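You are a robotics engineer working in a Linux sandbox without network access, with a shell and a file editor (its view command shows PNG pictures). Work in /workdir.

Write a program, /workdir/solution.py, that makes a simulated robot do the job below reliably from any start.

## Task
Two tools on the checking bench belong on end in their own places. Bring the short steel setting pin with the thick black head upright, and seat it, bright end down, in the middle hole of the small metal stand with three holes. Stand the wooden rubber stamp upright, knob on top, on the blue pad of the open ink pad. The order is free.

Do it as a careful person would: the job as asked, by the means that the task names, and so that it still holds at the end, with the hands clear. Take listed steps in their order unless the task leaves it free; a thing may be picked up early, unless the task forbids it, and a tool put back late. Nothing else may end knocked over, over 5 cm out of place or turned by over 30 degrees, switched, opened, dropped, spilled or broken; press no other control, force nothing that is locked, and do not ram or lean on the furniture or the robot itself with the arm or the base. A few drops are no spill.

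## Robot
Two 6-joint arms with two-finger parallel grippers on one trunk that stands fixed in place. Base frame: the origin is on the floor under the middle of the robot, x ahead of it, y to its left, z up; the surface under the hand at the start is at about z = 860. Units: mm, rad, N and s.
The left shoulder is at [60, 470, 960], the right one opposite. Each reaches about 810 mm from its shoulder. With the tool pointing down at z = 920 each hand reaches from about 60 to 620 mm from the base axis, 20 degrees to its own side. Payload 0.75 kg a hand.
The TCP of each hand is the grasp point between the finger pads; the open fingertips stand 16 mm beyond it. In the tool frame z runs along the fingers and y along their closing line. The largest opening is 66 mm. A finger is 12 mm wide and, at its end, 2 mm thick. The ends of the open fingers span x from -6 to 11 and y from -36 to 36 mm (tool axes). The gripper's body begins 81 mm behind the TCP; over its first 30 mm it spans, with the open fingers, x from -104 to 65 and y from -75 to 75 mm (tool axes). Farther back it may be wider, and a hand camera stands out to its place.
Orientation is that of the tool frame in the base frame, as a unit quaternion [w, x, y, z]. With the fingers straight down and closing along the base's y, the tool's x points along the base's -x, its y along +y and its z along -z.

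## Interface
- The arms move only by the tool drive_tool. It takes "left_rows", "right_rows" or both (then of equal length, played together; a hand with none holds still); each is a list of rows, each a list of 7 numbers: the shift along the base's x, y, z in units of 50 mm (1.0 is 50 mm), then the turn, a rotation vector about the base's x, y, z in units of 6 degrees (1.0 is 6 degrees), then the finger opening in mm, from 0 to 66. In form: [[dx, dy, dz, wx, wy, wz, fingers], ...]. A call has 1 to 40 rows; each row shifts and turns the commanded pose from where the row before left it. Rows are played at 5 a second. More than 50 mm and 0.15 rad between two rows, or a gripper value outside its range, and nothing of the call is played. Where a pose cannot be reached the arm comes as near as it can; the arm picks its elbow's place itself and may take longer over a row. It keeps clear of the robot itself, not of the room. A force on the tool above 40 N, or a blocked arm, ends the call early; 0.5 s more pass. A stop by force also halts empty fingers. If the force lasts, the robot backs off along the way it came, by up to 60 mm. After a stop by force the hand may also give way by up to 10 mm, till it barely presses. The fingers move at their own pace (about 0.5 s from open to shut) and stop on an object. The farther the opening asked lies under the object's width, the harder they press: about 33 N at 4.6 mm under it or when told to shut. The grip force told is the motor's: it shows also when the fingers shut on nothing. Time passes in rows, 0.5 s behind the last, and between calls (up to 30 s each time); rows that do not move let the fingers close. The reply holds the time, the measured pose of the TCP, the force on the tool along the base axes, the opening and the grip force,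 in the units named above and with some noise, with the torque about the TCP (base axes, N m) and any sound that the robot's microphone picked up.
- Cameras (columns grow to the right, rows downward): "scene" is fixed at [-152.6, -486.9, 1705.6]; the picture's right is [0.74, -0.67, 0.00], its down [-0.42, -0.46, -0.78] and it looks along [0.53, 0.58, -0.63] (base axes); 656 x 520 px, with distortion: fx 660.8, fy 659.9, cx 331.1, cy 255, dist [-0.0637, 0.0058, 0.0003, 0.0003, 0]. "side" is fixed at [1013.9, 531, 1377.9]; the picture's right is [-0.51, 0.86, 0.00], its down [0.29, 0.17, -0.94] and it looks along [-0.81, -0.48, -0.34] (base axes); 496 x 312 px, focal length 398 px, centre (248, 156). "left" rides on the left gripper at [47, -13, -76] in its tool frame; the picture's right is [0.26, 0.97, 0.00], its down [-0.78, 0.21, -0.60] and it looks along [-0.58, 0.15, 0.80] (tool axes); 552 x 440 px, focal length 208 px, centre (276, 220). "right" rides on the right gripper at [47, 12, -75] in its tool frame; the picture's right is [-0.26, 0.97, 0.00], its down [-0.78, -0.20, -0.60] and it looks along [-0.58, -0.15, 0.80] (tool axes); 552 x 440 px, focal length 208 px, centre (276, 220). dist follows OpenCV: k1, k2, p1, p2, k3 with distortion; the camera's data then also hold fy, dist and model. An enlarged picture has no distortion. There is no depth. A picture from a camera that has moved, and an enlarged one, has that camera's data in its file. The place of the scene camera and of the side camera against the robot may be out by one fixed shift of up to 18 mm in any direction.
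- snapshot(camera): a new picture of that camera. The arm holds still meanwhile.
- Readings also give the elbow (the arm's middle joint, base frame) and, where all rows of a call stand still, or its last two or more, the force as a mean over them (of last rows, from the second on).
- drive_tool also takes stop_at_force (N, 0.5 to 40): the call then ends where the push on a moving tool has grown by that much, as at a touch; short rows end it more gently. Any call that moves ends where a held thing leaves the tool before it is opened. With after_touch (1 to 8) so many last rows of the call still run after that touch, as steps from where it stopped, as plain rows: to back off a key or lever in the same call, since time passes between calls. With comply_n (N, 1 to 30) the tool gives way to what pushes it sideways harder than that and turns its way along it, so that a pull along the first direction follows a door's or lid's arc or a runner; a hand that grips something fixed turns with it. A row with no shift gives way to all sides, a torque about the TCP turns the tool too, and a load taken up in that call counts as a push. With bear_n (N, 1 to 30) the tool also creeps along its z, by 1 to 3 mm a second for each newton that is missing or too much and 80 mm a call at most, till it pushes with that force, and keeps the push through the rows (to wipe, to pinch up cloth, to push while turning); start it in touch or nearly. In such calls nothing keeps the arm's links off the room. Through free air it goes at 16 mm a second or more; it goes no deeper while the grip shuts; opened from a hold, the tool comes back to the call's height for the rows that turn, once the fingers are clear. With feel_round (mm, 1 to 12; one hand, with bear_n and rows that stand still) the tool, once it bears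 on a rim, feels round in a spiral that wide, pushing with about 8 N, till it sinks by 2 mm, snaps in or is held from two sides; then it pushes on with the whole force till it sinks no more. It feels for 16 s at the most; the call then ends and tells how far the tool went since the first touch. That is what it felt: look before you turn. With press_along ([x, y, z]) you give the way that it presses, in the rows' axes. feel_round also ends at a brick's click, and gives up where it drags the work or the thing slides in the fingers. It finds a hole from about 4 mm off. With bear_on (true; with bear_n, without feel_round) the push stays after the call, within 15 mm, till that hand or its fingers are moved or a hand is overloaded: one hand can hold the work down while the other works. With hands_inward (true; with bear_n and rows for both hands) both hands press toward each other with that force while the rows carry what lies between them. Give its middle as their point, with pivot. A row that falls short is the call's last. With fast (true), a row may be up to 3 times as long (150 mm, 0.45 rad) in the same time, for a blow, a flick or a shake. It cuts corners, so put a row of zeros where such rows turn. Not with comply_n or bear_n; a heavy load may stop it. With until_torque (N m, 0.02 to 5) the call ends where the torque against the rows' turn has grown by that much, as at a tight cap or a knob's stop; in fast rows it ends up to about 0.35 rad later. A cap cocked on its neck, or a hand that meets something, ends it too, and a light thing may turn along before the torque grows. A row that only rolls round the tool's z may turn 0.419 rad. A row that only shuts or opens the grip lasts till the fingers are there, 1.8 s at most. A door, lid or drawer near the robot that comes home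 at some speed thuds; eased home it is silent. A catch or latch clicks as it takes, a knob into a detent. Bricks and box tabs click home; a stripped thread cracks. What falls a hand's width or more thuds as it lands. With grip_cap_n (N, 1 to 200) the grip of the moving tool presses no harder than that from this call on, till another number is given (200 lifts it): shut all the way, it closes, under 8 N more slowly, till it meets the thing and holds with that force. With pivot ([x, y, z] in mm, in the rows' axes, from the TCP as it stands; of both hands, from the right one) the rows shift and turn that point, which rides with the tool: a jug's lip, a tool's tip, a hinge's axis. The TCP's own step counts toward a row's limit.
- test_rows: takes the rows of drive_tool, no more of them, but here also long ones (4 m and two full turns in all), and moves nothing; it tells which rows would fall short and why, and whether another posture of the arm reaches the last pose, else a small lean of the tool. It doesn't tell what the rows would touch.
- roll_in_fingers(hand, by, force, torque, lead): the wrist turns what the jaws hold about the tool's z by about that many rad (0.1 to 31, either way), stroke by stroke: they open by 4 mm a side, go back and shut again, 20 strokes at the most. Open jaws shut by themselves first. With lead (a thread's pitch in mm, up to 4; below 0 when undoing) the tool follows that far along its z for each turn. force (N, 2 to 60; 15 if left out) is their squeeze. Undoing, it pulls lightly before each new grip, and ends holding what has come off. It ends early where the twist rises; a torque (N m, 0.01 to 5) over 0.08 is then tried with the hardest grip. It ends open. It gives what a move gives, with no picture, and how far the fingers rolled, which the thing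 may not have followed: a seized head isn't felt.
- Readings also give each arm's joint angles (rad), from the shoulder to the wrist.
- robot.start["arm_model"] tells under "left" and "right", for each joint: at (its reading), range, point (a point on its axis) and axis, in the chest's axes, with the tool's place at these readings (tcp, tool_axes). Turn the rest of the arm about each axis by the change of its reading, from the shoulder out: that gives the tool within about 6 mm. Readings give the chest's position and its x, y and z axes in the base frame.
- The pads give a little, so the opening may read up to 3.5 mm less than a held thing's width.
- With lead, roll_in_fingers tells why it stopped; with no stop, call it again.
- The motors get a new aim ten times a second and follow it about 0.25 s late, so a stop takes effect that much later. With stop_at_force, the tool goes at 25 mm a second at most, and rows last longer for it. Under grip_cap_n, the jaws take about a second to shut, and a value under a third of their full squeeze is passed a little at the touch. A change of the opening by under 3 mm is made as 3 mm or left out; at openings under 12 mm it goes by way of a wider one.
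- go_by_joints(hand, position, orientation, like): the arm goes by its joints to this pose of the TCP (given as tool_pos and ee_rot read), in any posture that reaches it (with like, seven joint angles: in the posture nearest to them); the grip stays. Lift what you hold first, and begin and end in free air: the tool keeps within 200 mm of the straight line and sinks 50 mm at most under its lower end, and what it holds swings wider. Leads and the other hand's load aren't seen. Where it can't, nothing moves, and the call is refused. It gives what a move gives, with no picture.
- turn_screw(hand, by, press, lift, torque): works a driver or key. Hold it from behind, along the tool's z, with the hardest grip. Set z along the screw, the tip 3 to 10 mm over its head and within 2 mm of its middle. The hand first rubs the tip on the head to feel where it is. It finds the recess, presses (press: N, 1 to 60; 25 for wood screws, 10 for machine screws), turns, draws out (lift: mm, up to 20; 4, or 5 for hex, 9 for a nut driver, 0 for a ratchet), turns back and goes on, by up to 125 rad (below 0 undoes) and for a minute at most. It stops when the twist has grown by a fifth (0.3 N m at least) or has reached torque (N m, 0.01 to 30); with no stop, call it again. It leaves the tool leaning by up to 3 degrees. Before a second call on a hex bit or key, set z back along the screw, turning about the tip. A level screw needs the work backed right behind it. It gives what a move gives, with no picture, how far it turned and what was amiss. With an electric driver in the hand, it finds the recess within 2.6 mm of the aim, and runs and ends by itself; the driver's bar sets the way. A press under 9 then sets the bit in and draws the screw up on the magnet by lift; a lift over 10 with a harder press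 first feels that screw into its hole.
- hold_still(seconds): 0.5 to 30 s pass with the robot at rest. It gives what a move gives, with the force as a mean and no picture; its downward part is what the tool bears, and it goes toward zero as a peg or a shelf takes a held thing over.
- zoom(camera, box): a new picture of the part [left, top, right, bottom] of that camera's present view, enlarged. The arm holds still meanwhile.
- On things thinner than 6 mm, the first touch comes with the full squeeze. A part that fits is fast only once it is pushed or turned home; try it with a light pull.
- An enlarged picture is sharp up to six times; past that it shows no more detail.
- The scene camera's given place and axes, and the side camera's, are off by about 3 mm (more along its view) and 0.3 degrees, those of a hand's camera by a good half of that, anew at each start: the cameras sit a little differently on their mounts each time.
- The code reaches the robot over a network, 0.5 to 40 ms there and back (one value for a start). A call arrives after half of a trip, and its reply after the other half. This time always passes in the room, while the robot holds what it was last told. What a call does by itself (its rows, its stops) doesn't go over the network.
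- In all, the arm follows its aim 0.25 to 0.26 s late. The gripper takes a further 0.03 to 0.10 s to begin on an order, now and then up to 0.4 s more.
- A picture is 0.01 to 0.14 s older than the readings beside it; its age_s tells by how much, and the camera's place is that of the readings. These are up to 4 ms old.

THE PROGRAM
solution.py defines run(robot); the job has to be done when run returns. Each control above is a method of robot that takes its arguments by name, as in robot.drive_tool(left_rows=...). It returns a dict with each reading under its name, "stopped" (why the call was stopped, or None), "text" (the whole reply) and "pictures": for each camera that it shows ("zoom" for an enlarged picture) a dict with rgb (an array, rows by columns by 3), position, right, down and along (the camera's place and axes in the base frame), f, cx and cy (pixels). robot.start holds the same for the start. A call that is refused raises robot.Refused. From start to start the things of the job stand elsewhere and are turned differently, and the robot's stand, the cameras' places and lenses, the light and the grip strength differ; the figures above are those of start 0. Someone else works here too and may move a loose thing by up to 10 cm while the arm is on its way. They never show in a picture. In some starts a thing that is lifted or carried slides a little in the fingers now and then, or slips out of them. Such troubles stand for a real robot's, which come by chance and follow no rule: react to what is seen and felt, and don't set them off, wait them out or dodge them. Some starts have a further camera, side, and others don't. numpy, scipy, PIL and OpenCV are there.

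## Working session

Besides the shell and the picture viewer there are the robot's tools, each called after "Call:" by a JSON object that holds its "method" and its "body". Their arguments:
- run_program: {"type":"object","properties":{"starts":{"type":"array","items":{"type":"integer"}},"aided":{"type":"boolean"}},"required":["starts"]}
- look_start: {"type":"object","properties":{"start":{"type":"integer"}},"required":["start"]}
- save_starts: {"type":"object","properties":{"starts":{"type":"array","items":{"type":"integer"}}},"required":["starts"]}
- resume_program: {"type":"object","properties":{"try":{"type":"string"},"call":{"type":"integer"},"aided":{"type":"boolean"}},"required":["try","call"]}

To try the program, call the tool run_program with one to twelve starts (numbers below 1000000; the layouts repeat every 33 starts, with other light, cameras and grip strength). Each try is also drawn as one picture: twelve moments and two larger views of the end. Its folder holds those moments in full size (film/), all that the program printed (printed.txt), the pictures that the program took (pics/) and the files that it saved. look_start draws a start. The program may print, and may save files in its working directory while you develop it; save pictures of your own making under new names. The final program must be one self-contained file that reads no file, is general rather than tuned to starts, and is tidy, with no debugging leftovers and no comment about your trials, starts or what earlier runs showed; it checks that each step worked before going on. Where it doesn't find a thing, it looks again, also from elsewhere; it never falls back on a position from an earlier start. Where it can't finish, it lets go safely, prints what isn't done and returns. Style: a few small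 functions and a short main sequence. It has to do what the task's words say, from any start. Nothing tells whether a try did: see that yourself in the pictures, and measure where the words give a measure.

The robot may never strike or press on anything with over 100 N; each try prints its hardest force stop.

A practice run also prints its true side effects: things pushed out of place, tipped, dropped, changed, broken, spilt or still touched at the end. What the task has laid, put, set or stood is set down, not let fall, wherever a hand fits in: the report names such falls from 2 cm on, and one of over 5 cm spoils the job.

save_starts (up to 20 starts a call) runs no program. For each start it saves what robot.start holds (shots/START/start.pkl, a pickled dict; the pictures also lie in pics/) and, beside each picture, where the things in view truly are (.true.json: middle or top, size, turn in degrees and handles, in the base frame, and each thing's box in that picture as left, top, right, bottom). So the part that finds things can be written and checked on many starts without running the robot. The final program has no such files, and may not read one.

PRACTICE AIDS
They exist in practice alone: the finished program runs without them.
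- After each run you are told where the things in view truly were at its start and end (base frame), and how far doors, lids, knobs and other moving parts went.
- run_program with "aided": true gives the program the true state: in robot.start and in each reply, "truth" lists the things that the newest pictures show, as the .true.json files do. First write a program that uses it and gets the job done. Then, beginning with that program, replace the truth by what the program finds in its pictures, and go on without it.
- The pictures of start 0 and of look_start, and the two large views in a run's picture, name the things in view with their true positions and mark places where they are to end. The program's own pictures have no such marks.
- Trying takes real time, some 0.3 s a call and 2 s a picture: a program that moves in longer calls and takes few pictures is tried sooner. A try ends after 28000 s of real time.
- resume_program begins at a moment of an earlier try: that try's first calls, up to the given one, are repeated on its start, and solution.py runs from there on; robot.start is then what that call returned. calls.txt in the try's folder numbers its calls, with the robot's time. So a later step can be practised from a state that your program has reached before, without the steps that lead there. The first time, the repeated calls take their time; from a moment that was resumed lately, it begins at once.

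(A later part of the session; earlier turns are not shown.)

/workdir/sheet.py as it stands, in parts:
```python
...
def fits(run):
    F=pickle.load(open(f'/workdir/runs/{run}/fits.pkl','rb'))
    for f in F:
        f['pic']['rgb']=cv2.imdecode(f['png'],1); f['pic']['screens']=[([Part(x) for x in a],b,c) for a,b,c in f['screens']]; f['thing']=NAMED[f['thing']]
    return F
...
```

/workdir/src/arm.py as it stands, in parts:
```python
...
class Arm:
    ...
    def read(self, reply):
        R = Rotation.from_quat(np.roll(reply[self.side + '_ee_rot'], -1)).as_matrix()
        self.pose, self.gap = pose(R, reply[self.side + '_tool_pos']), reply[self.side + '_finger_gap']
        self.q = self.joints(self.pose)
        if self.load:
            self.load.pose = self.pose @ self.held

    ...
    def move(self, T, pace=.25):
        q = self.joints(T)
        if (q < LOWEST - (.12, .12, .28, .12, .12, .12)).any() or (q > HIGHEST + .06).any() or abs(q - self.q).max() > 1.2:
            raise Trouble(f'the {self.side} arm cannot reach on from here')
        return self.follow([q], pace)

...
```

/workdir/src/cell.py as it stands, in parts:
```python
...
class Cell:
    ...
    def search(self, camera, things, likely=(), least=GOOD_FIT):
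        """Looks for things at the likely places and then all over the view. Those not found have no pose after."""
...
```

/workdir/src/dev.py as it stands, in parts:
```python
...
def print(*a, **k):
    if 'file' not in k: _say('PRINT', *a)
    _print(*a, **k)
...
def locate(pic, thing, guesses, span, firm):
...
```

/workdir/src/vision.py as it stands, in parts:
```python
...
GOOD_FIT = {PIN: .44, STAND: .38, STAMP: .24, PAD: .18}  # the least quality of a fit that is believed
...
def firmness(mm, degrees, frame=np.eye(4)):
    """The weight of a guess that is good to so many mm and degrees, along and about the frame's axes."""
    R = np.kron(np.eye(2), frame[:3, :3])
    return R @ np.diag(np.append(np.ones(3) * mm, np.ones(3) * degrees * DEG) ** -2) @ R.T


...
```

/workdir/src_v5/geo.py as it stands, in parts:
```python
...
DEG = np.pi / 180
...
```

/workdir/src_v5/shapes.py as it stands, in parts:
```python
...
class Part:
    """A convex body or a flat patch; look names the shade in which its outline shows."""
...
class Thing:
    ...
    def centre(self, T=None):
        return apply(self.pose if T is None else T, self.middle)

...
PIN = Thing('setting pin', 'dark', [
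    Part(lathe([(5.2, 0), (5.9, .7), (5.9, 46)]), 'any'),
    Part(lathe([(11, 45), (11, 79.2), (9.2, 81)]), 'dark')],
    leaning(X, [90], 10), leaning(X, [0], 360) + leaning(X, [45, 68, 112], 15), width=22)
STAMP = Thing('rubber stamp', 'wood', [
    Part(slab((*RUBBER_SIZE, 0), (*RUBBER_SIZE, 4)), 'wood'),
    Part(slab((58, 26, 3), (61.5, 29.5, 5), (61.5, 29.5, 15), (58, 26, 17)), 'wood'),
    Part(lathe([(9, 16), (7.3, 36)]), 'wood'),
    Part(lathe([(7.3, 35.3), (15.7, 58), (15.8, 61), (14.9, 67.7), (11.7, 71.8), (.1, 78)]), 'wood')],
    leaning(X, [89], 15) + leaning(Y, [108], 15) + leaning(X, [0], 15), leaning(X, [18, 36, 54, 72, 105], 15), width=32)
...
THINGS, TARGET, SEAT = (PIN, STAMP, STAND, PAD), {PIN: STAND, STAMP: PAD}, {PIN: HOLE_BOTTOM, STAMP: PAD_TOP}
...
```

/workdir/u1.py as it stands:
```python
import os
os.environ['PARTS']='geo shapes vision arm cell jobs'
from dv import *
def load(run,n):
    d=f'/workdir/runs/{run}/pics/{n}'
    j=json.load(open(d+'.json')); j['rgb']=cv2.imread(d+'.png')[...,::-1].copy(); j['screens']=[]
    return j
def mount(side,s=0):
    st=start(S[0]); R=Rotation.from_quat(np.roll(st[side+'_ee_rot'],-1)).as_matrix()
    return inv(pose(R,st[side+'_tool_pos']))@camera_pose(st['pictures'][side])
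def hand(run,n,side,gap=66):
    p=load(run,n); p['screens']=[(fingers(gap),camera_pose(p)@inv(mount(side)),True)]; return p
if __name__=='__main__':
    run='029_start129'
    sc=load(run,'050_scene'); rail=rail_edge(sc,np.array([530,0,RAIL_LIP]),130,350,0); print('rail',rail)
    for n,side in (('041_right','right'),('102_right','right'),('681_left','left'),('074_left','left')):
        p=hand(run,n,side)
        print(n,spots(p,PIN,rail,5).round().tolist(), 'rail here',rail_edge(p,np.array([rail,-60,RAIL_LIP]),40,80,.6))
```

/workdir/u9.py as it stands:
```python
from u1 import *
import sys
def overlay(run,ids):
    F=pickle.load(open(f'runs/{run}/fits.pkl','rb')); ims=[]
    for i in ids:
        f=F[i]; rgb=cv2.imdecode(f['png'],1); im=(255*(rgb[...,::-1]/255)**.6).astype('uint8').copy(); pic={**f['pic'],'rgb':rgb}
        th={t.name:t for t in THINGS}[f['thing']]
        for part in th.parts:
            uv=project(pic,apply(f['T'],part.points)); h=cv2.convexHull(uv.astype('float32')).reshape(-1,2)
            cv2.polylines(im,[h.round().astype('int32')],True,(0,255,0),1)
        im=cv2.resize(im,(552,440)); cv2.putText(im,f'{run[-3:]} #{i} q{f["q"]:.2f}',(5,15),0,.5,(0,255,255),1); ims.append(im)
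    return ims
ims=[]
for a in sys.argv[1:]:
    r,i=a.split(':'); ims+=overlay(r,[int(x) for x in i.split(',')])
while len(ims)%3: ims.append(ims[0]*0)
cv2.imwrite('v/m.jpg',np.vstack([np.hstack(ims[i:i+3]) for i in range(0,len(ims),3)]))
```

View /workdir/v/m.jpg

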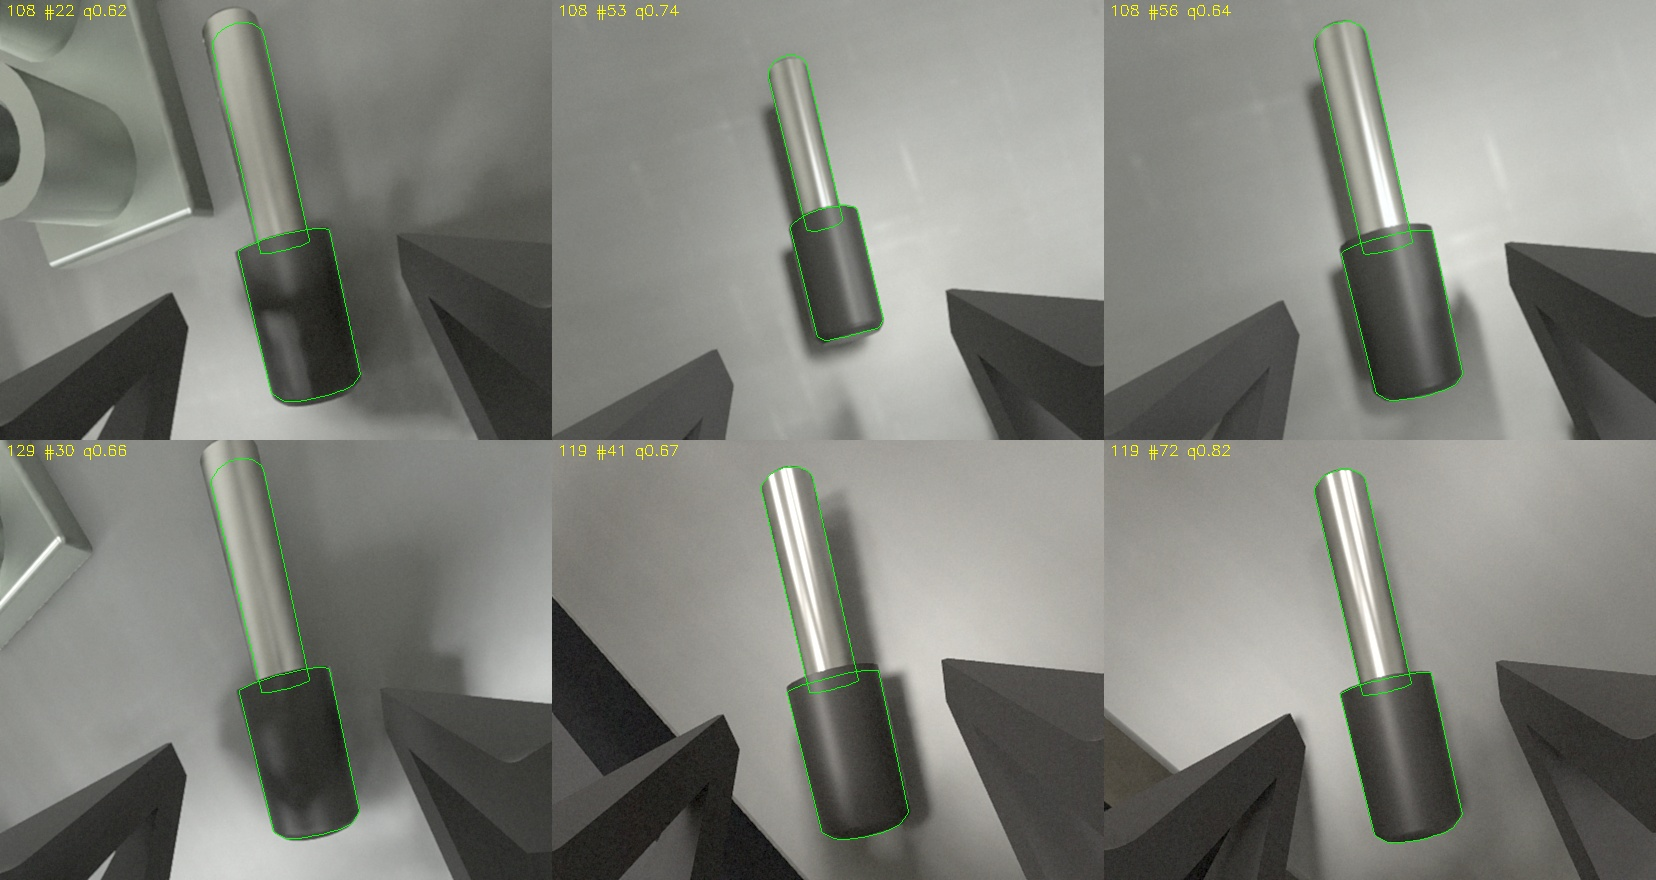

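```bash
cd /workdir; cat > u10.py <<'E'
import re,glob,numpy as np
np.set_printoptions(suppress=True,precision=1,linewidth=200)
seqs=[]
for f in sorted(glob.glob('runs/0[23][0-9]_*/log.txt')):
    if int(f[5:8])<22: continue
    cur=None
    for l in open(f):
        if re.search(r'grip \w+ (52|62) ->',l): cur=[]; what='pin' if ' 52 ' in l else 'stamp'; continue
        if cur is None: continue
        m=re.search(r'move(!?) \w+ to \[([^\]]*)\] err \[([^\]]*)\].* F \[([^\]]*)\]',l)
        if m: cur.append((m[1],np.array(m[3].split(),float),np.array(m[4].split(),float)))
        elif re.search(r'grip \w+ 0 ->|PRINT|STOPPED',l):
            if cur: seqs.append((f[5:-8],what,cur,'ok' if 'grip' in l else l[12:60].strip()))
            cur=None
print(len(seqs))
for k in (0,1,2):
    e=np.array([s[2][k][1] for s in seqs if len(s[2])>k]); n=np.linalg.norm(e,axis=1)
    print(k,len(e),'norm pct',np.percentile(n,[50,80,90,95,99]),'z pct',np.percentile(e[:,2],[1,10,50,90,95,99]))
for s in seqs:
    n=[np.linalg.norm(m[1]) for m in s[2]]
    if max(n[1:],default=0)>5.5 or s[3]!='ok': print(s[0],s[1],' '.join(f'{m[0]}{np.linalg.norm(m[1]):.1f}/{m[1][2]:.1f}(F{m[2][2]:.0f})' for m in s[2]),s[3][:40])
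E
python3 u10.py
```

```text
210
0 210 norm pct [1.7 2.9 4.3 5.1 7.2] z pct [-5.8 -2.7 -0.3  1.4  2.4  3.6]
1 210 norm pct [1.3 2.2 3.  4.4 6. ] z pct [-3.2 -1.4  0.   1.9  3.3  5.5]
2 207 norm pct [1.5 3.1 4.6 7.3 9.7] z pct [-2.5 -0.8  0.7  4.3  6.7  8.6]
022_start66 stamp 1.1/0.1(F-5) 5.8/-4.9(F-4) 1.1/1.1(F1) ok
023_start84 pin 1.5/-1.0(F2) 1.0/-0.3(F0) 0.8/-0.4(F5) 6.0/-5.9(F-6) 2.0/1.9(F-9) !4.7/4.4(F6) ok
023_start86 pin 1.2/0.1(F2) 0.7/0.5(F1) !7.8/6.7(F17) !7.3/6.5(F20) ok
023_start89 stamp 6.5/-5.8(F1) 6.0/5.6(F-1) 1.4/-0.9(F-2) ok
023_start92 stamp 2.1/2.0(F-2) 2.1/-0.4(F-1) 5.1/4.1(F3) !6.5/4.2(F6) !6.8/4.1(F16) ok
023_start93 pin 0.7/-0.1(F6) 0.5/-0.1(F4) !5.6/4.4(F6) !5.6/4.3(F7) ok
024_start83 stamp 1.6/-1.3(F-4) 12.7/10.6(F6) !18.2/15.0(F23) !16.9/14.4(F30) PRINT the fingers do not get round the r
035_start116 pin 1.8/-0.7(F4) 3.5/2.4(F5) 7.7/5.8(F9) 2.5/-0.6(F6) ok
036_start121 pin 1.5/0.6(F-2) 4.6/3.9(F15) !8.9/7.5(F6) !9.5/8.0(F11) ok
036_start126 pin 1.3/-0.3(F2) 1.9/1.3(F2) 5.6/5.5(F13) !5.3/5.0(F20) !5.2/5.0(F24) ok
037_start119 pin 4.5/-3.0(F7) 2.8/2.6(F9) 8.2/8.0(F7) STOPPED stopped in row 3 (right hand): t
037_start119 pin 4.0/-3.5(F6) 2.6/1.7(F6) !9.6/9.4(F28) STOPPED stopped in row 3 (right hand): t
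037_start119 pin 1.7/-1.4(F3) 5.7/4.4(F5) STOPPED stopped in row 3 (right hand): t
037_start119 pin 2.4/0.3(F5) 4.3/2.8(F15) STOPPED stopped in row 3 (right hand): t
037_start119 pin 2.3/-2.2(F3) 4.4/4.0(F11) 7.8/7.6(F8) STOPPED stopped in row 3 (right hand): t
037_start119 pin 4.9/-2.1(F-0) 5.7/-4.0(F3) 7.1/6.8(F2) 1.3/-0.8(F6) ok
038_start108 pin 2.0/-2.0(F-1) 1.3/1.2(F-1) !7.4/6.1(F4) !8.8/7.8(F9) PRINT the fingers do not get round the s
038_start108 pin 0.7/0.6(F-3) 7.0/6.0(F3) !11.1/8.5(F26) STOPPED stopped in row 3 (right hand): t
038_start129 pin 5.7/-3.0(F-1) 3.3/3.3(F1) !8.8/8.3(F6) !7.7/6.7(F10) PRINT the fingers do not get round the s
038_start129 pin 17.2/-5.6(F-4) 3.7/3.5(F-1) 7.2/6.6(F17) !4.6/4.3(F6) !5.4/5.0(F9) ok
038_start129 pin 3.2/-2.3(F-2) 1.6/0.4(F-1) !7.2/6.7(F2) !5.3/4.8(F12) ok
038_start129 pin 3.9/-2.3(F-3) 2.2/0.3(F-2) !6.8/5.9(F2) !5.4/4.9(F8) ok
038_start129 pin 1.3/-0.6(F6) 3.4/3.3(F11) !9.7/8.6(F6) !9.7/7.8(F13) ok
038_start129 pin 2.7/-2.0(F-1) 0.9/0.7(F-3) !6.2/5.4(F1) !5.4/4.8(F17) ok
```

```bash
cd /workdir; cat > u11.py <<'E'
import re,glob,numpy as np
for f in sorted(glob.glob('runs/0[123][0-9]_*/log.txt')):
    L=open(f).read().split('\n'); last={}
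    for i,l in enumerate(L):
        m=re.search(r'fit#\d+ (\w+) (.{5}) q=([\d.]+) c=\[([^\]]*)\].*true \[([^\]]*)\] tilt (\S+) yaw (\S+)',l)
        if 'grip' in l and re.search(r'grip \w+ 0 ->',l): last={}
        if not m: continue
        t=np.array(m[5].split(','),float)
        if m[1]=='track' and i+1<len(L) and 'no longer' in L[i+1] and m[2] in last:
            d=t-last[m[2]][0]
            if np.linalg.norm(d)>8: print(f[5:-8],l[:12],m[2],last[m[2]][0],last[m[2]][1],'->',d,m[7])
        if m[1] in('examine','track'): last[m[2]]=(t,m[7])
E
python3 u11.py; cat runs/028_start111/printed.txt runs/029_start127/printed.txt | cut -c1-110
```

```text
023_start92 [ 40  58.5]  g pin [ 500. -115.  871.] -88.0 -> [-69.  30.   0.] -86.0
035_start121 [ 45  73.0]  g pin [343. -61. 871.] 65.0 -> [ 33. -43.   0.] -115.0
036_start121 [ 48  78.8]  g pin [501. -66. 871.] -94.0 -> [22. 56.  0.] 113.0
036_start126 [ 35  59.7]  g pin [496. -65. 871.] -88.0 -> [-51.  89.   0.] -31.0
038_start117 [ 49  91.9]  g pin [ 388. -100.  871.] -173.0 -> [-32.  86.   0.] 8.0
038_start129 [287 425.6]  g pin [ 376. -200.  871.] -170.0 -> [-17.  64.   0.] 4.0
the rubber stamp is no longer where it was
the left arm stopped short: stopped in row 6 (left hand): the held thing left the tool; the commanded pose is 
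the right arm stopped short: stopped in row 7 (right hand): the held thing left the tool; the commanded pose i
the setting pin is no longer where it was
the right arm stopped short: stopped in row 4 (right hand): the held thing left the tool; the commanded pose i
the right arm stopped short: stopped in row 9 (right hand): the held thing left the tool; the commanded pose i
the right arm stopped short: stopped in row 7 (right hand): the held thing left the tool; the commanded pose i
```

```bash
cd /workdir; cat src/vision.py
```

```text
# ---------------------------------------------------------------- pictures

GOOD_FIT = {PIN: .44, STAND: .38, STAMP: .24, PAD: .18}  # the least quality of a fit that is believed
SURE_FIT = {PIN: .54, STAND: .5, STAMP: .45, PAD: .42}   # the quality that ends a search


def camera_pose(pic):
    return pose(np.array([pic['right'], pic['down'], pic['along']], float).T, pic['position'])


def project(pic, points):
    d = apply(inv(camera_pose(pic)), points)
    xy = d[..., :2] / np.maximum(d[..., 2:], 1e-3)
    k1, k2 = pic.get('dist', (0, 0))[:2]
    r2 = np.minimum((xy ** 2).sum(-1, keepdims=True), 2)
    return xy * (1 + k1 * r2 + k2 * r2 ** 2) * (pic['f'], pic.get('fy', pic['f'])) + (pic['cx'], pic['cy'])


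def in_frame(pic, uv):
    return ((uv > 1) & (uv < np.array(pic['rgb'].shape[1::-1]) - 2)).all(-1)


def hidden(pic, points):
    """Which points lie behind one of the picture's screens: the fingers, the rails or another thing."""
    out = np.zeros(len(points), bool)
    for parts, place, beyond in pic['screens']:
        eye, local = apply(inv(place), pic['position']), apply(inv(place), points)
        for part in parts:
            out |= part.hides(eye, local, beyond)
    return out


def blur(image, sigma):
    return cv2.GaussianBlur(image, (0, 0), float(sigma))


def shades(pic, grid):
    """The picture sampled at a grid of places: its shades by name, and where the grid is in view."""
    uv = (project(pic, grid) - .5).astype(np.float32)
    inside = in_frame(pic, uv)
    stride = np.median(norm(np.diff(uv, axis=0), axis=-1)[inside[1:]]) if inside[1:].any() else 1
    rgb = pic['rgb'].astype(np.float32) + 1
    cast = np.median(rgb[::4, ::4] / rgb[::4, ::4].mean(-1, keepdims=True), axis=(0, 1))
    rgb = cv2.remap(blur(rgb / cast, np.clip(.45 * stride, .3, 4)), uv, None, cv2.INTER_LINEAR, borderMode=cv2.BORDER_REPLICATE)
    red, green, blue = np.log(rgb + 20).transpose(2, 0, 1)
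    return {'grey': rgb.mean(-1) + 15, 'wood': 2.4 * np.maximum(red - green, 0), 'blue': np.maximum(blue - red, 0)}, inside


def flat_view(pic, grid):
    """The shades at a grid of places, and which of these are in sight."""
    shade, inside = shades(pic, grid)
    inside[inside] = ~hidden(pic, grid[inside])
    return shade, inside


def rail_edge(pic, place, depth, width, share):
    """The x of the first rise in brightness round a place that runs along y and has a share of the strongest, or None."""
    x, y = np.meshgrid(np.arange(-depth, depth, 1.), np.linspace(-width, width, 80), indexing='ij')
    rises = []
    for skew in np.arange(-4, 5) * .03:
        shade, inside = flat_view(pic, place + np.dstack([x + skew * y, y, 0 * x]))
        steps = zip(np.log(shade['grey'][4:] / shade['grey'][:-4]), inside[4:] & inside[:-4])
        rises.append(np.array([np.median(row[seen]) if seen.sum() > 25 else 0 for row, seen in steps]))
    rise = max(rises, key=max)
    strong = np.flatnonzero(rise > max(.08, share * rise.max()))
    return place[0] + x[strong[0] + rise[strong[0]:strong[0] + 6].argmax(), 0] + 2 if len(strong) else None


def spots(pic, thing, rail, count):
    """The places in front of the rail that look most like the thing."""
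    x, y = np.meshgrid(np.arange(210, 660, 2.), np.arange(-520, 560, 2.), indexing='ij')
    grid = np.dstack([x, y, np.full_like(x, thing.centre(thing.resting(thing.rests[0], X))[2])])
    shade, inside = flat_view(pic, grid)
    if thing.shade == 'any':
        slope = np.array(np.gradient(np.log(blur(shade['grey'], 1))))
        a, b = slope / (norm(slope, axis=0) + .03)
        aa, ab, bb = blur(a * a, 5), blur(a * b, 5), blur(b * b, 5)
        cue = blur(aa + bb - np.hypot(aa - bb, 2 * ab), 14)  # edges that run in all directions
    elif thing.shade == 'dark':
        cue = blur(cv2.morphologyEx(np.log(shade['grey']), cv2.MORPH_BLACKHAT, np.ones((1, 29))), 4)
    else:
        cue = blur(shade[thing.shade], thing.radius / 8)
    cue = cue * inside * (x < rail + 40)
    peaks = (cue == cv2.dilate(cue, np.ones((31, 31)))) & (cue > .25 * cue.max())
    return grid[peaks][np.argsort(-cue[peaks])[:count]]


class View:
    """The picture round a place, as a camera aimed at that place would see it at so many pixels to the mm."""

    FAINT = {'dark': .025, 'any': .02, 'wood': .05, 'blue': .05}  # the slope at which an edge counts half

    def __init__(self, pic, centre, radius, scale):
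        self.pic, self.eye = pic, np.array(pic['position'], float)
        along = unit(centre - self.eye)
        down = unit(np.cross(along, pic['right']))
        self.axes = np.stack([np.cross(down, along), down, along], 1)
        self.scale, self.f, self.c = scale, scale * norm(centre - self.eye), int(radius * scale)
        u, v = np.meshgrid(*[np.arange(-self.c, self.c + 1.)] * 2)
        self.shade, self.inside = shades(pic, self.eye + np.dstack([u, v, np.full_like(u, self.f)]) @ self.axes.T)
        self.slopes = {name: np.dstack(np.gradient(blur(image, .8))[::-1]) * self.inside[..., None]
                       for name, image in self.shade.items()}
        self.slopes['dark'] = self.slopes['any'] = -self.slopes['grey'] / blur(self.shade['grey'], 3)[..., None]
        self.maps = {}

    def project(self, points):
        d = (points - self.eye) @ self.axes
        return d[..., :2] / np.maximum(d[..., 2:], 1) * self.f + self.c

    def outline(self, thing, T, step):
        """Points on the thing's outline with their outward normals and looks, and which of them are in sight."""
        eye, pieces = apply(inv(T), self.eye), []
        for part in [part for part in thing.parts if part.look]:
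            uv = self.project(apply(T, part.points))
            ring = cv2.convexHull(uv.astype(np.float32), returnPoints=False).ravel()
            ring = np.append(ring, ring[0])
            sides = np.diff(uv[ring], axis=0)
            run = np.append(0, np.cumsum(norm(sides, axis=1)))
            share, i = np.modf(np.interp(np.arange(step / 2, run[-1], step), run, np.arange(len(ring))))
            i = i.astype(int)
            points = part.points[ring[i]] + share[:, None] * (part.points[ring[i + 1]] - part.points[ring[i]])
            own = ~np.any([other.hides(eye, points, part.look == 'wood') for other in thing.parts if other is not part], 0)
            pieces.append((points[own], unit(sides[i[own], ::-1] * (1, -1)), np.full(own.sum(), part.look)))
        points, normals, looks = map(np.concatenate, zip(*pieces))
        points = apply(T, points)
        u, v = np.clip(self.project(points), 0, 2 * self.c).round().astype(int).T
        return points, normals, looks, self.inside[v, u] & ~hidden(self.pic, points)

    def colour_match(self, thing, T):
        """The share of the thing's colour that lies within its outline; for a grey thing, the share of that which is grey."""
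        covered = np.zeros(self.inside.shape, np.uint8)
        for part in [part for part in thing.parts if part.look]:
            corners = self.project(apply(T, part.points)).clip(-1e4, 1e4).round().astype(np.int32)
            cv2.fillConvexPoly(covered, cv2.convexHull(corners), 1)
        if thing.shade in self.shade:
            coloured = (self.shade[thing.shade] > .25) & self.inside
            return covered[coloured].sum() / (coloured.sum() + 1)
        return 1 - covered[(self.shade['wood'] + self.shade['blue'] > .35) & self.inside].sum() / (covered.sum() + 1)

    def strength(self, look, slope, normal):
        """From 0 to 1, how well a slope of the shade marks an edge with this outward normal."""
        across = -(slope * normal).sum(-1)
        beside = slope[..., 0] * normal[..., 1] - slope[..., 1] * normal[..., 0]
        return np.maximum((abs(across) if look == 'any' else across) - 1.5 * abs(beside), 0) / self.FAINT[look]

    def match(self, thing, T, span):
        """The score and the pose of the best shift of the thing across the view, by up to span pixels."""
        points, normals, looks, seen = self.outline(thing, T, 3)
        u, v = np.clip(self.project(points), 0, 2 * self.c).round().astype(int).T
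        heading = np.round(np.arctan2(normals[:, 1], normals[:, 0]) / (2 * np.pi) * 24).astype(int) % 24
        score = np.zeros((2 * span + 1,) * 2)
        for look in set(looks):
            if look not in self.maps:
                maps = [self.strength(look, self.slopes[look], R[:2, 0]).astype(np.float32) for R in round_of(15)]
                maps = np.array([blur(cv2.dilate(m / (m + 1), np.ones((3, 3))), 1) for m in maps])
                self.maps[look] = sliding_window_view(np.pad(maps, ((0, 0), (span, span), (span, span))), score.shape, (1, 2))
            pick = seen & (looks == look)
            score += self.maps[look][heading[pick], v[pick], u[pick]].sum(0) / (.75 * seen.sum() + .25 * len(seen))
        dv, du = np.subtract(np.unravel_index(score.argmax(), score.shape), span)
        return score.max(), shift(self.axes @ (du, dv, 0) / self.scale) @ T

    def edges(self, uv, normals, looks, reach):
        """For each point: how far out along its normal the best edge within reach lies, and its merit."""
        s = np.arange(-reach, reach + .1, .5)
        at = (uv[:, None] + s[:, None] * normals[:, None]).astype(np.float32)
        power = np.zeros(at.shape[:2])
        for look in set(looks):
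            pick = looks == look
            power[pick] = self.strength(look, cv2.remap(self.slopes[look], at[pick], None, cv2.INTER_CUBIC), normals[pick, None])
        before, here, after = power[:, :-2], power[:, 1:-1], power[:, 2:]
        merit = here / (here + 1) * ((here > before) & (here >= after))
        best = np.arange(len(uv)), (merit * np.exp(-(s[1:-1] / reach) ** 2)).argmax(1)
        fine = .25 * (before - after)[best] / np.minimum((before - 2 * here + after)[best], -1e-9)
        return s[best[1] + 1] + np.clip(fine, -.5, .5), merit[best]

    def fit(self, thing, T, guess, firmness):
        """Draws the outline onto the edges, held to the guess by a 6 x 6 weight. Gives the quality and the pose."""
        if thing is PIN:  # its roll does not show, and must not drift
            firmness = firmness + 1e6 * np.outer(*[np.append(0 * Z, guess[:3, 2])] * 2)
        for reach in (12, 9, 7, 5, 4, 3, 3):
            points, normals, looks, seen = self.outline(thing, T, 3)
            if seen.sum() < max(20, .2 * len(seen)):
                return 0, T
            points, normals, centre = points[seen], normals[seen], thing.centre(T)
            uv = self.project(points)
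            offset, merit = self.edges(uv, normals, looks[seen], reach)
            J = np.stack([((self.project(points + .01 * axis) - uv) * normals).sum(1) * 100 for axis in (X, Y, Z)], 1)
            J = np.hstack([J, np.cross(points - centre, J)])
            pull = firmness @ np.append(thing.centre(guess) - centre, turn_between(T, guess))
            step = np.zeros(6)
            for width in reach / np.array([2, 3, 4, 4]):
                weight = .15 * merit / (1 + ((J @ step - offset) / width) ** 2) ** 2 / width ** 2
                step = np.linalg.solve(J.T @ (J * weight[:, None]) + firmness, J.T @ (weight * offset) + pull)
            T = shift(step[:3]) @ turn(step[3:], centre) @ T
        support = (merit * np.exp(-((J @ step - offset) / 1.5) ** 2)).sum() / (.75 * seen.sum() + .25 * len(seen))
        return support * self.colour_match(thing, T), T


def firmness(mm, degrees, frame=np.eye(4)):
    """The weight of a guess that is good to so many mm and degrees, along and about the frame's axes."""
    R = np.kron(np.eye(2), frame[:3, :3])
    return R @ np.diag(np.append(np.ones(3) * mm, np.ones(3) * degrees * DEG) ** -2) @ R.T


def locate(pic, thing, guesses, span, firm):
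    """The quality and the pose of the best fit near any of the guesses, up to span mm across the view."""
    centre = np.mean([thing.centre(T) for T in guesses], 0)
    coarse, fine = (View(pic, centre, 1.15 * thing.radius + span, scale) for scale in (1, 2.5))
    ranked = sorted(((*coarse.match(thing, T, span), T) for T in guesses), key=first, reverse=True)
    fits = [(*fine.fit(thing, T, guess, firm), guess) for _, T, guess in ranked[:6]]
    quality, T, guess = max(fits, key=first)
    if .15 < quality < SURE_FIT[thing] + .05:  # it may have caught on a shadow or a wrong edge
        nudges = [turn(way * 8 * DEG, thing.centre(T)) for way in (0 * X, X, Y, Z, -X, -Y, -Z)]
        nudges += [shift(fine.axes @ way * 7) for way in (X, Y, -X, -Y)]
        fits += [fine.fit(thing, nudge @ T, guess, firm) for nudge in nudges]
    return max(fits, key=first)[:2]
```

```bash
cd /workdir; export OMP_NUM_THREADS=1; python3 u9.py 038_start129:23,24,31,112,114,115
```

```text
(no output)
```

View /workdir/v/m.jpg

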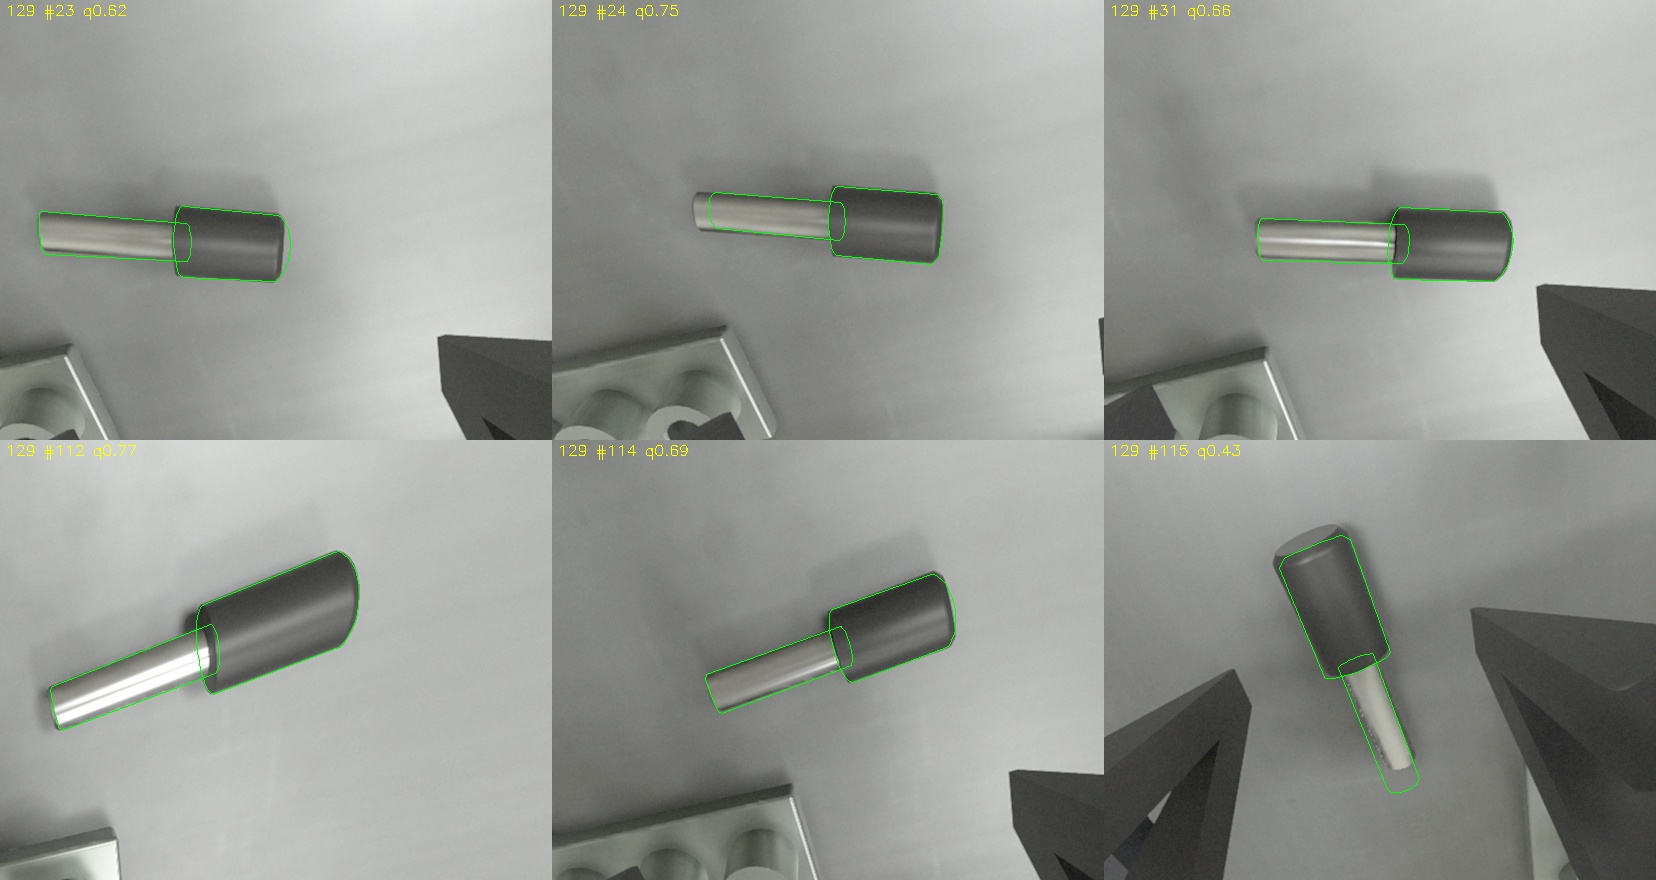

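```bash
cd /workdir; export OMP_NUM_THREADS=1; cat > u12.py <<'E'
from u1 import *
import glob,sys,time
TH={t.name:t for t in THINGS}
def restore(f):
    pic={**f['pic'],'rgb':cv2.imdecode(f['png'],1)}
    pic['screens']=[([Part(p) for p in a],b,c) for a,b,c in f['screens']]
    return pic
tilt=lambda T:np.arccos(np.clip(T[2,2],-1,1))/DEG
if __name__=='__main__':
  out=[]
  for fn in sorted(glob.glob('runs/0[23][0-9]_*/fits.pkl'))[int(sys.argv[1])::2]:
    if int(fn[5:8])<23: continue
    try: F=pickle.load(open(fn,'rb'))
    except Exception: continue
    n=0
    for i,f in enumerate(F):
        th=TH[f['thing']]; t=f['truth'].get(f['thing'])
        if f['who']!='examine' or th not in (PIN,STAMP) or not t or f['q']<GOOD_FIT[th] or f['pic']['position'][2]>1300: continue
        if norm(th.centre(f['T'])-t['centre'])>35: continue
        n+=1
        if n>14: break
        pic=restore(f); G=f['guesses']; k=len(th.rests)
        if len(G)!=k+len(th.leans): continue
        a=locate(pic,th,G[:k],30,firmness(15,10)); b=locate(pic,th,G[k:],30,firmness(15,10)); c=locate(pic,th,G[:k],30,firmness(15,(4,4,10)))
        out.append((fn[5:-9],i,th.name,t.get('tilt'),f['q'],tilt(f['T']),a[0],tilt(a[1]),b[0],tilt(b[1]),c[0],tilt(c[1])))
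  pickle.dump(out,open(f'/tmp/lean{sys.argv[1]}.pkl','wb'))
E
(time python3 u12.py 0) 2>&1 | tail -3 & python3 u12.py 1; wait; python3 - <<'E'
import pickle,numpy as np
o=pickle.load(open('/tmp/lean0.pkl','rb'))+pickle.load(open('/tmp/lean1.pkl','rb'))
print(len(o))
for name in ('setting pin','rubber stamp'):
    r=[x for x in o if x[2]==name]; A=np.array([x[3:] for x in r],float)
    print(name,len(r),'true tilts',np.unique((A[:,0]/5).round()*5,return_counts=True))
    print(' now err>10:',(abs(A[:,2]-A[:,0])>10).sum(),' >15:',(abs(A[:,2]-A[:,0])>15).sum())
    for m in (0,.03,.06,.1,.15):
        for lab,j in (('loose',3),('tight',7)):
            t=np.where(A[:,5]>A[:,j]+m,A[:,6],A[:,j+1]); e=abs(t-A[:,0]); print('  margin',m,lab,(e>10).sum(),(e>15).sum(),'rms %.1f'%np.sqrt((np.minimum(e,20)**2).mean()))
E
```

```text
real	4m26.692s
user	4m19.665s
sys	0m1.771s
298
setting pin 201 true tilts (array([  0.,  90., 100., 120.]), array([  5, 191,   4,   1]))
 now err>10: 14  >15: 9
  margin 0 loose 22 14 rms 6.2
  margin 0 tight 25 16 rms 6.2
  margin 0.03 loose 10 6 rms 4.6
  margin 0.03 tight 12 8 rms 4.6
  margin 0.06 loose 8 4 rms 4.2
  margin 0.06 tight 7 4 rms 3.6
  margin 0.1 loose 5 4 rms 3.9
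  margin 0.1 tight 4 4 rms 3.3
  margin 0.15 loose 5 4 rms 3.9
  margin 0.15 tight 4 4 rms 3.3
rubber stamp 97 true tilts (array([ 0., 30., 45., 50., 55., 90.]), array([40,  1, 45,  6,  1,  4]))
 now err>10: 2  >15: 2
  margin 0 loose 2 2 rms 4.7
  margin 0 tight 5 4 rms 5.4
  margin 0.03 loose 2 2 rms 4.7
  margin 0.03 tight 5 4 rms 5.4
  margin 0.06 loose 2 2 rms 4.7
  margin 0.06 tight 4 4 rms 5.3
  margin 0.1 loose 2 2 rms 4.7
  margin 0.1 tight 3 3 rms 4.9
  margin 0.15 loose 3 3 rms 5.1
  margin 0.15 tight 3 3 rms 4.9
```

```bash
cd /workdir; python3 - <<'E'
import pickle,numpy as np
o=pickle.load(open('/tmp/lean0.pkl','rb'))+pickle.load(open('/tmp/lean1.pkl','rb'))
for x in o:
    t=x[3]; pick=x[9] if x[8]>x[6]+.08 else x[7]
    if abs(pick-t)>9 or abs(x[5]-t)>9 or (x[2]=='setting pin' and abs(t-90)>5): print(x[0],x[1],x[2][-5:],'true',t,'| now %.2f %.0f | rest %.2f %.0f | lean %.2f %.0f | tight %.2f %.0f'%x[4:])
S=np.array([(x[8]-x[6]) for x in o if x[2]=='rubber stamp' and 20<x[3]<70]); print(np.sort(S).round(2))
E
```

```text
023_start83 31 g pin true 0 | now 0.68 2 | rest 0.21 91 | lean 0.60 6 | tight 0.22 90
037_start117 54 g pin true 90 | now 0.50 115 | rest 0.36 91 | lean 0.52 115 | tight 0.36 90
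037_start117 72 g pin true 0 | now 0.78 4 | rest 0.37 88 | lean 0.78 4 | tight 0.36 89
037_start117 73 g pin true 0 | now 0.78 4 | rest 0.38 87 | lean 0.78 4 | tight 0.36 89
037_start125 65 g pin true 90 | now 0.66 114 | rest 0.65 93 | lean 0.66 113 | tight 0.66 91
038_start108 50 g pin true 90 | now 0.61 109 | rest 0.40 88 | lean 0.59 110 | tight 0.38 90
038_start119 63 g pin true 0 | now 0.89 5 | rest 0.25 89 | lean 0.90 5 | tight 0.25 90
038_start119 64 g pin true 0 | now 0.80 5 | rest 0.27 87 | lean 0.80 5 | tight 0.26 90
023_start92 20 g pin true 90 | now 0.51 112 | rest 0.51 90 | lean 0.51 111 | tight 0.50 90
024_start83 172 stamp true 43 | now 0.49 66 | rest 0.25 10 | lean 0.49 66 | tight 0.22 2
024_start94 8 g pin true 90 | now 0.51 83 | rest 0.55 79 | lean 0.42 115 | tight 0.50 90
025_start83 79 stamp true 43 | now 0.41 63 | rest 0.26 89 | lean 0.41 63 | tight 0.25 89
025_start96 10 g pin true 90 | now 0.62 109 | rest 0.64 87 | lean 0.62 109 | tight 0.60 90
035_start121 38 g pin true 98 | now 0.54 65 | rest 0.53 93 | lean 0.56 64 | tight 0.53 91
035_start121 41 g pin true 98 | now 0.62 98 | rest 0.62 89 | lean 0.55 74 | tight 0.62 90
035_start121 42 g pin true 98 | now 0.63 89 | rest 0.62 89 | lean 0.48 70 | tight 0.62 90
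035_start121 43 g pin true 98 | now 0.64 94 | rest 0.62 93 | lean 0.42 66 | tight 0.64 93
036_start116 25 g pin true 90 | now 0.68 80 | rest 0.63 93 | lean 0.56 110 | tight 0.63 91
036_start116 37 g pin true 90 | now 0.61 92 | rest 0.60 93 | lean 0.69 77 | tight 0.60 91
036_start126 24 g pin true 90 | now 0.61 115 | rest 0.71 91 | lean 0.61 115 | tight 0.70 90
036_start126 57 g pin true 90 | now 0.72 75 | rest 0.71 93 | lean 0.72 75 | tight 0.71 92
037_start119 43 g pin true 90 | now 0.62 76 | rest 0.67 83 | lean 0.63 76 | tight 0.58 90
038_start129 23 g pin true 90 | now 0.62 111 | rest 0.40 89 | lean 0.63 110 | tight 0.39 89
038_start129 24 g pin true 90 | now 0.75 80 | rest 0.69 90 | lean 0.75 80 | tight 0.69 90
038_start129 31 g pin true 90 | now 0.66 102 | rest 0.62 91 | lean 0.65 103 | tight 0.62 90
038_start129 57 g pin true 119 | now 0.65 97 | rest 0.64 97 | lean 0.58 105 | tight 0.61 91
[0.14 0.15 0.15 0.15 0.16 0.16 0.17 0.17 0.17 0.18 0.19 0.19 0.19 0.19
 0.2  0.2  0.21 0.21 0.21 0.21 0.21 0.22 0.23 0.23 0.23 0.24 0.24 0.24
 0.24 0.24 0.26 0.26 0.27 0.27 0.28 0.28 0.29 0.3  0.3  0.3  0.31 0.32
 0.33 0.33 0.33 0.34 0.34 0.35 0.36 0.38 0.38 0.39 0.4 ]
```

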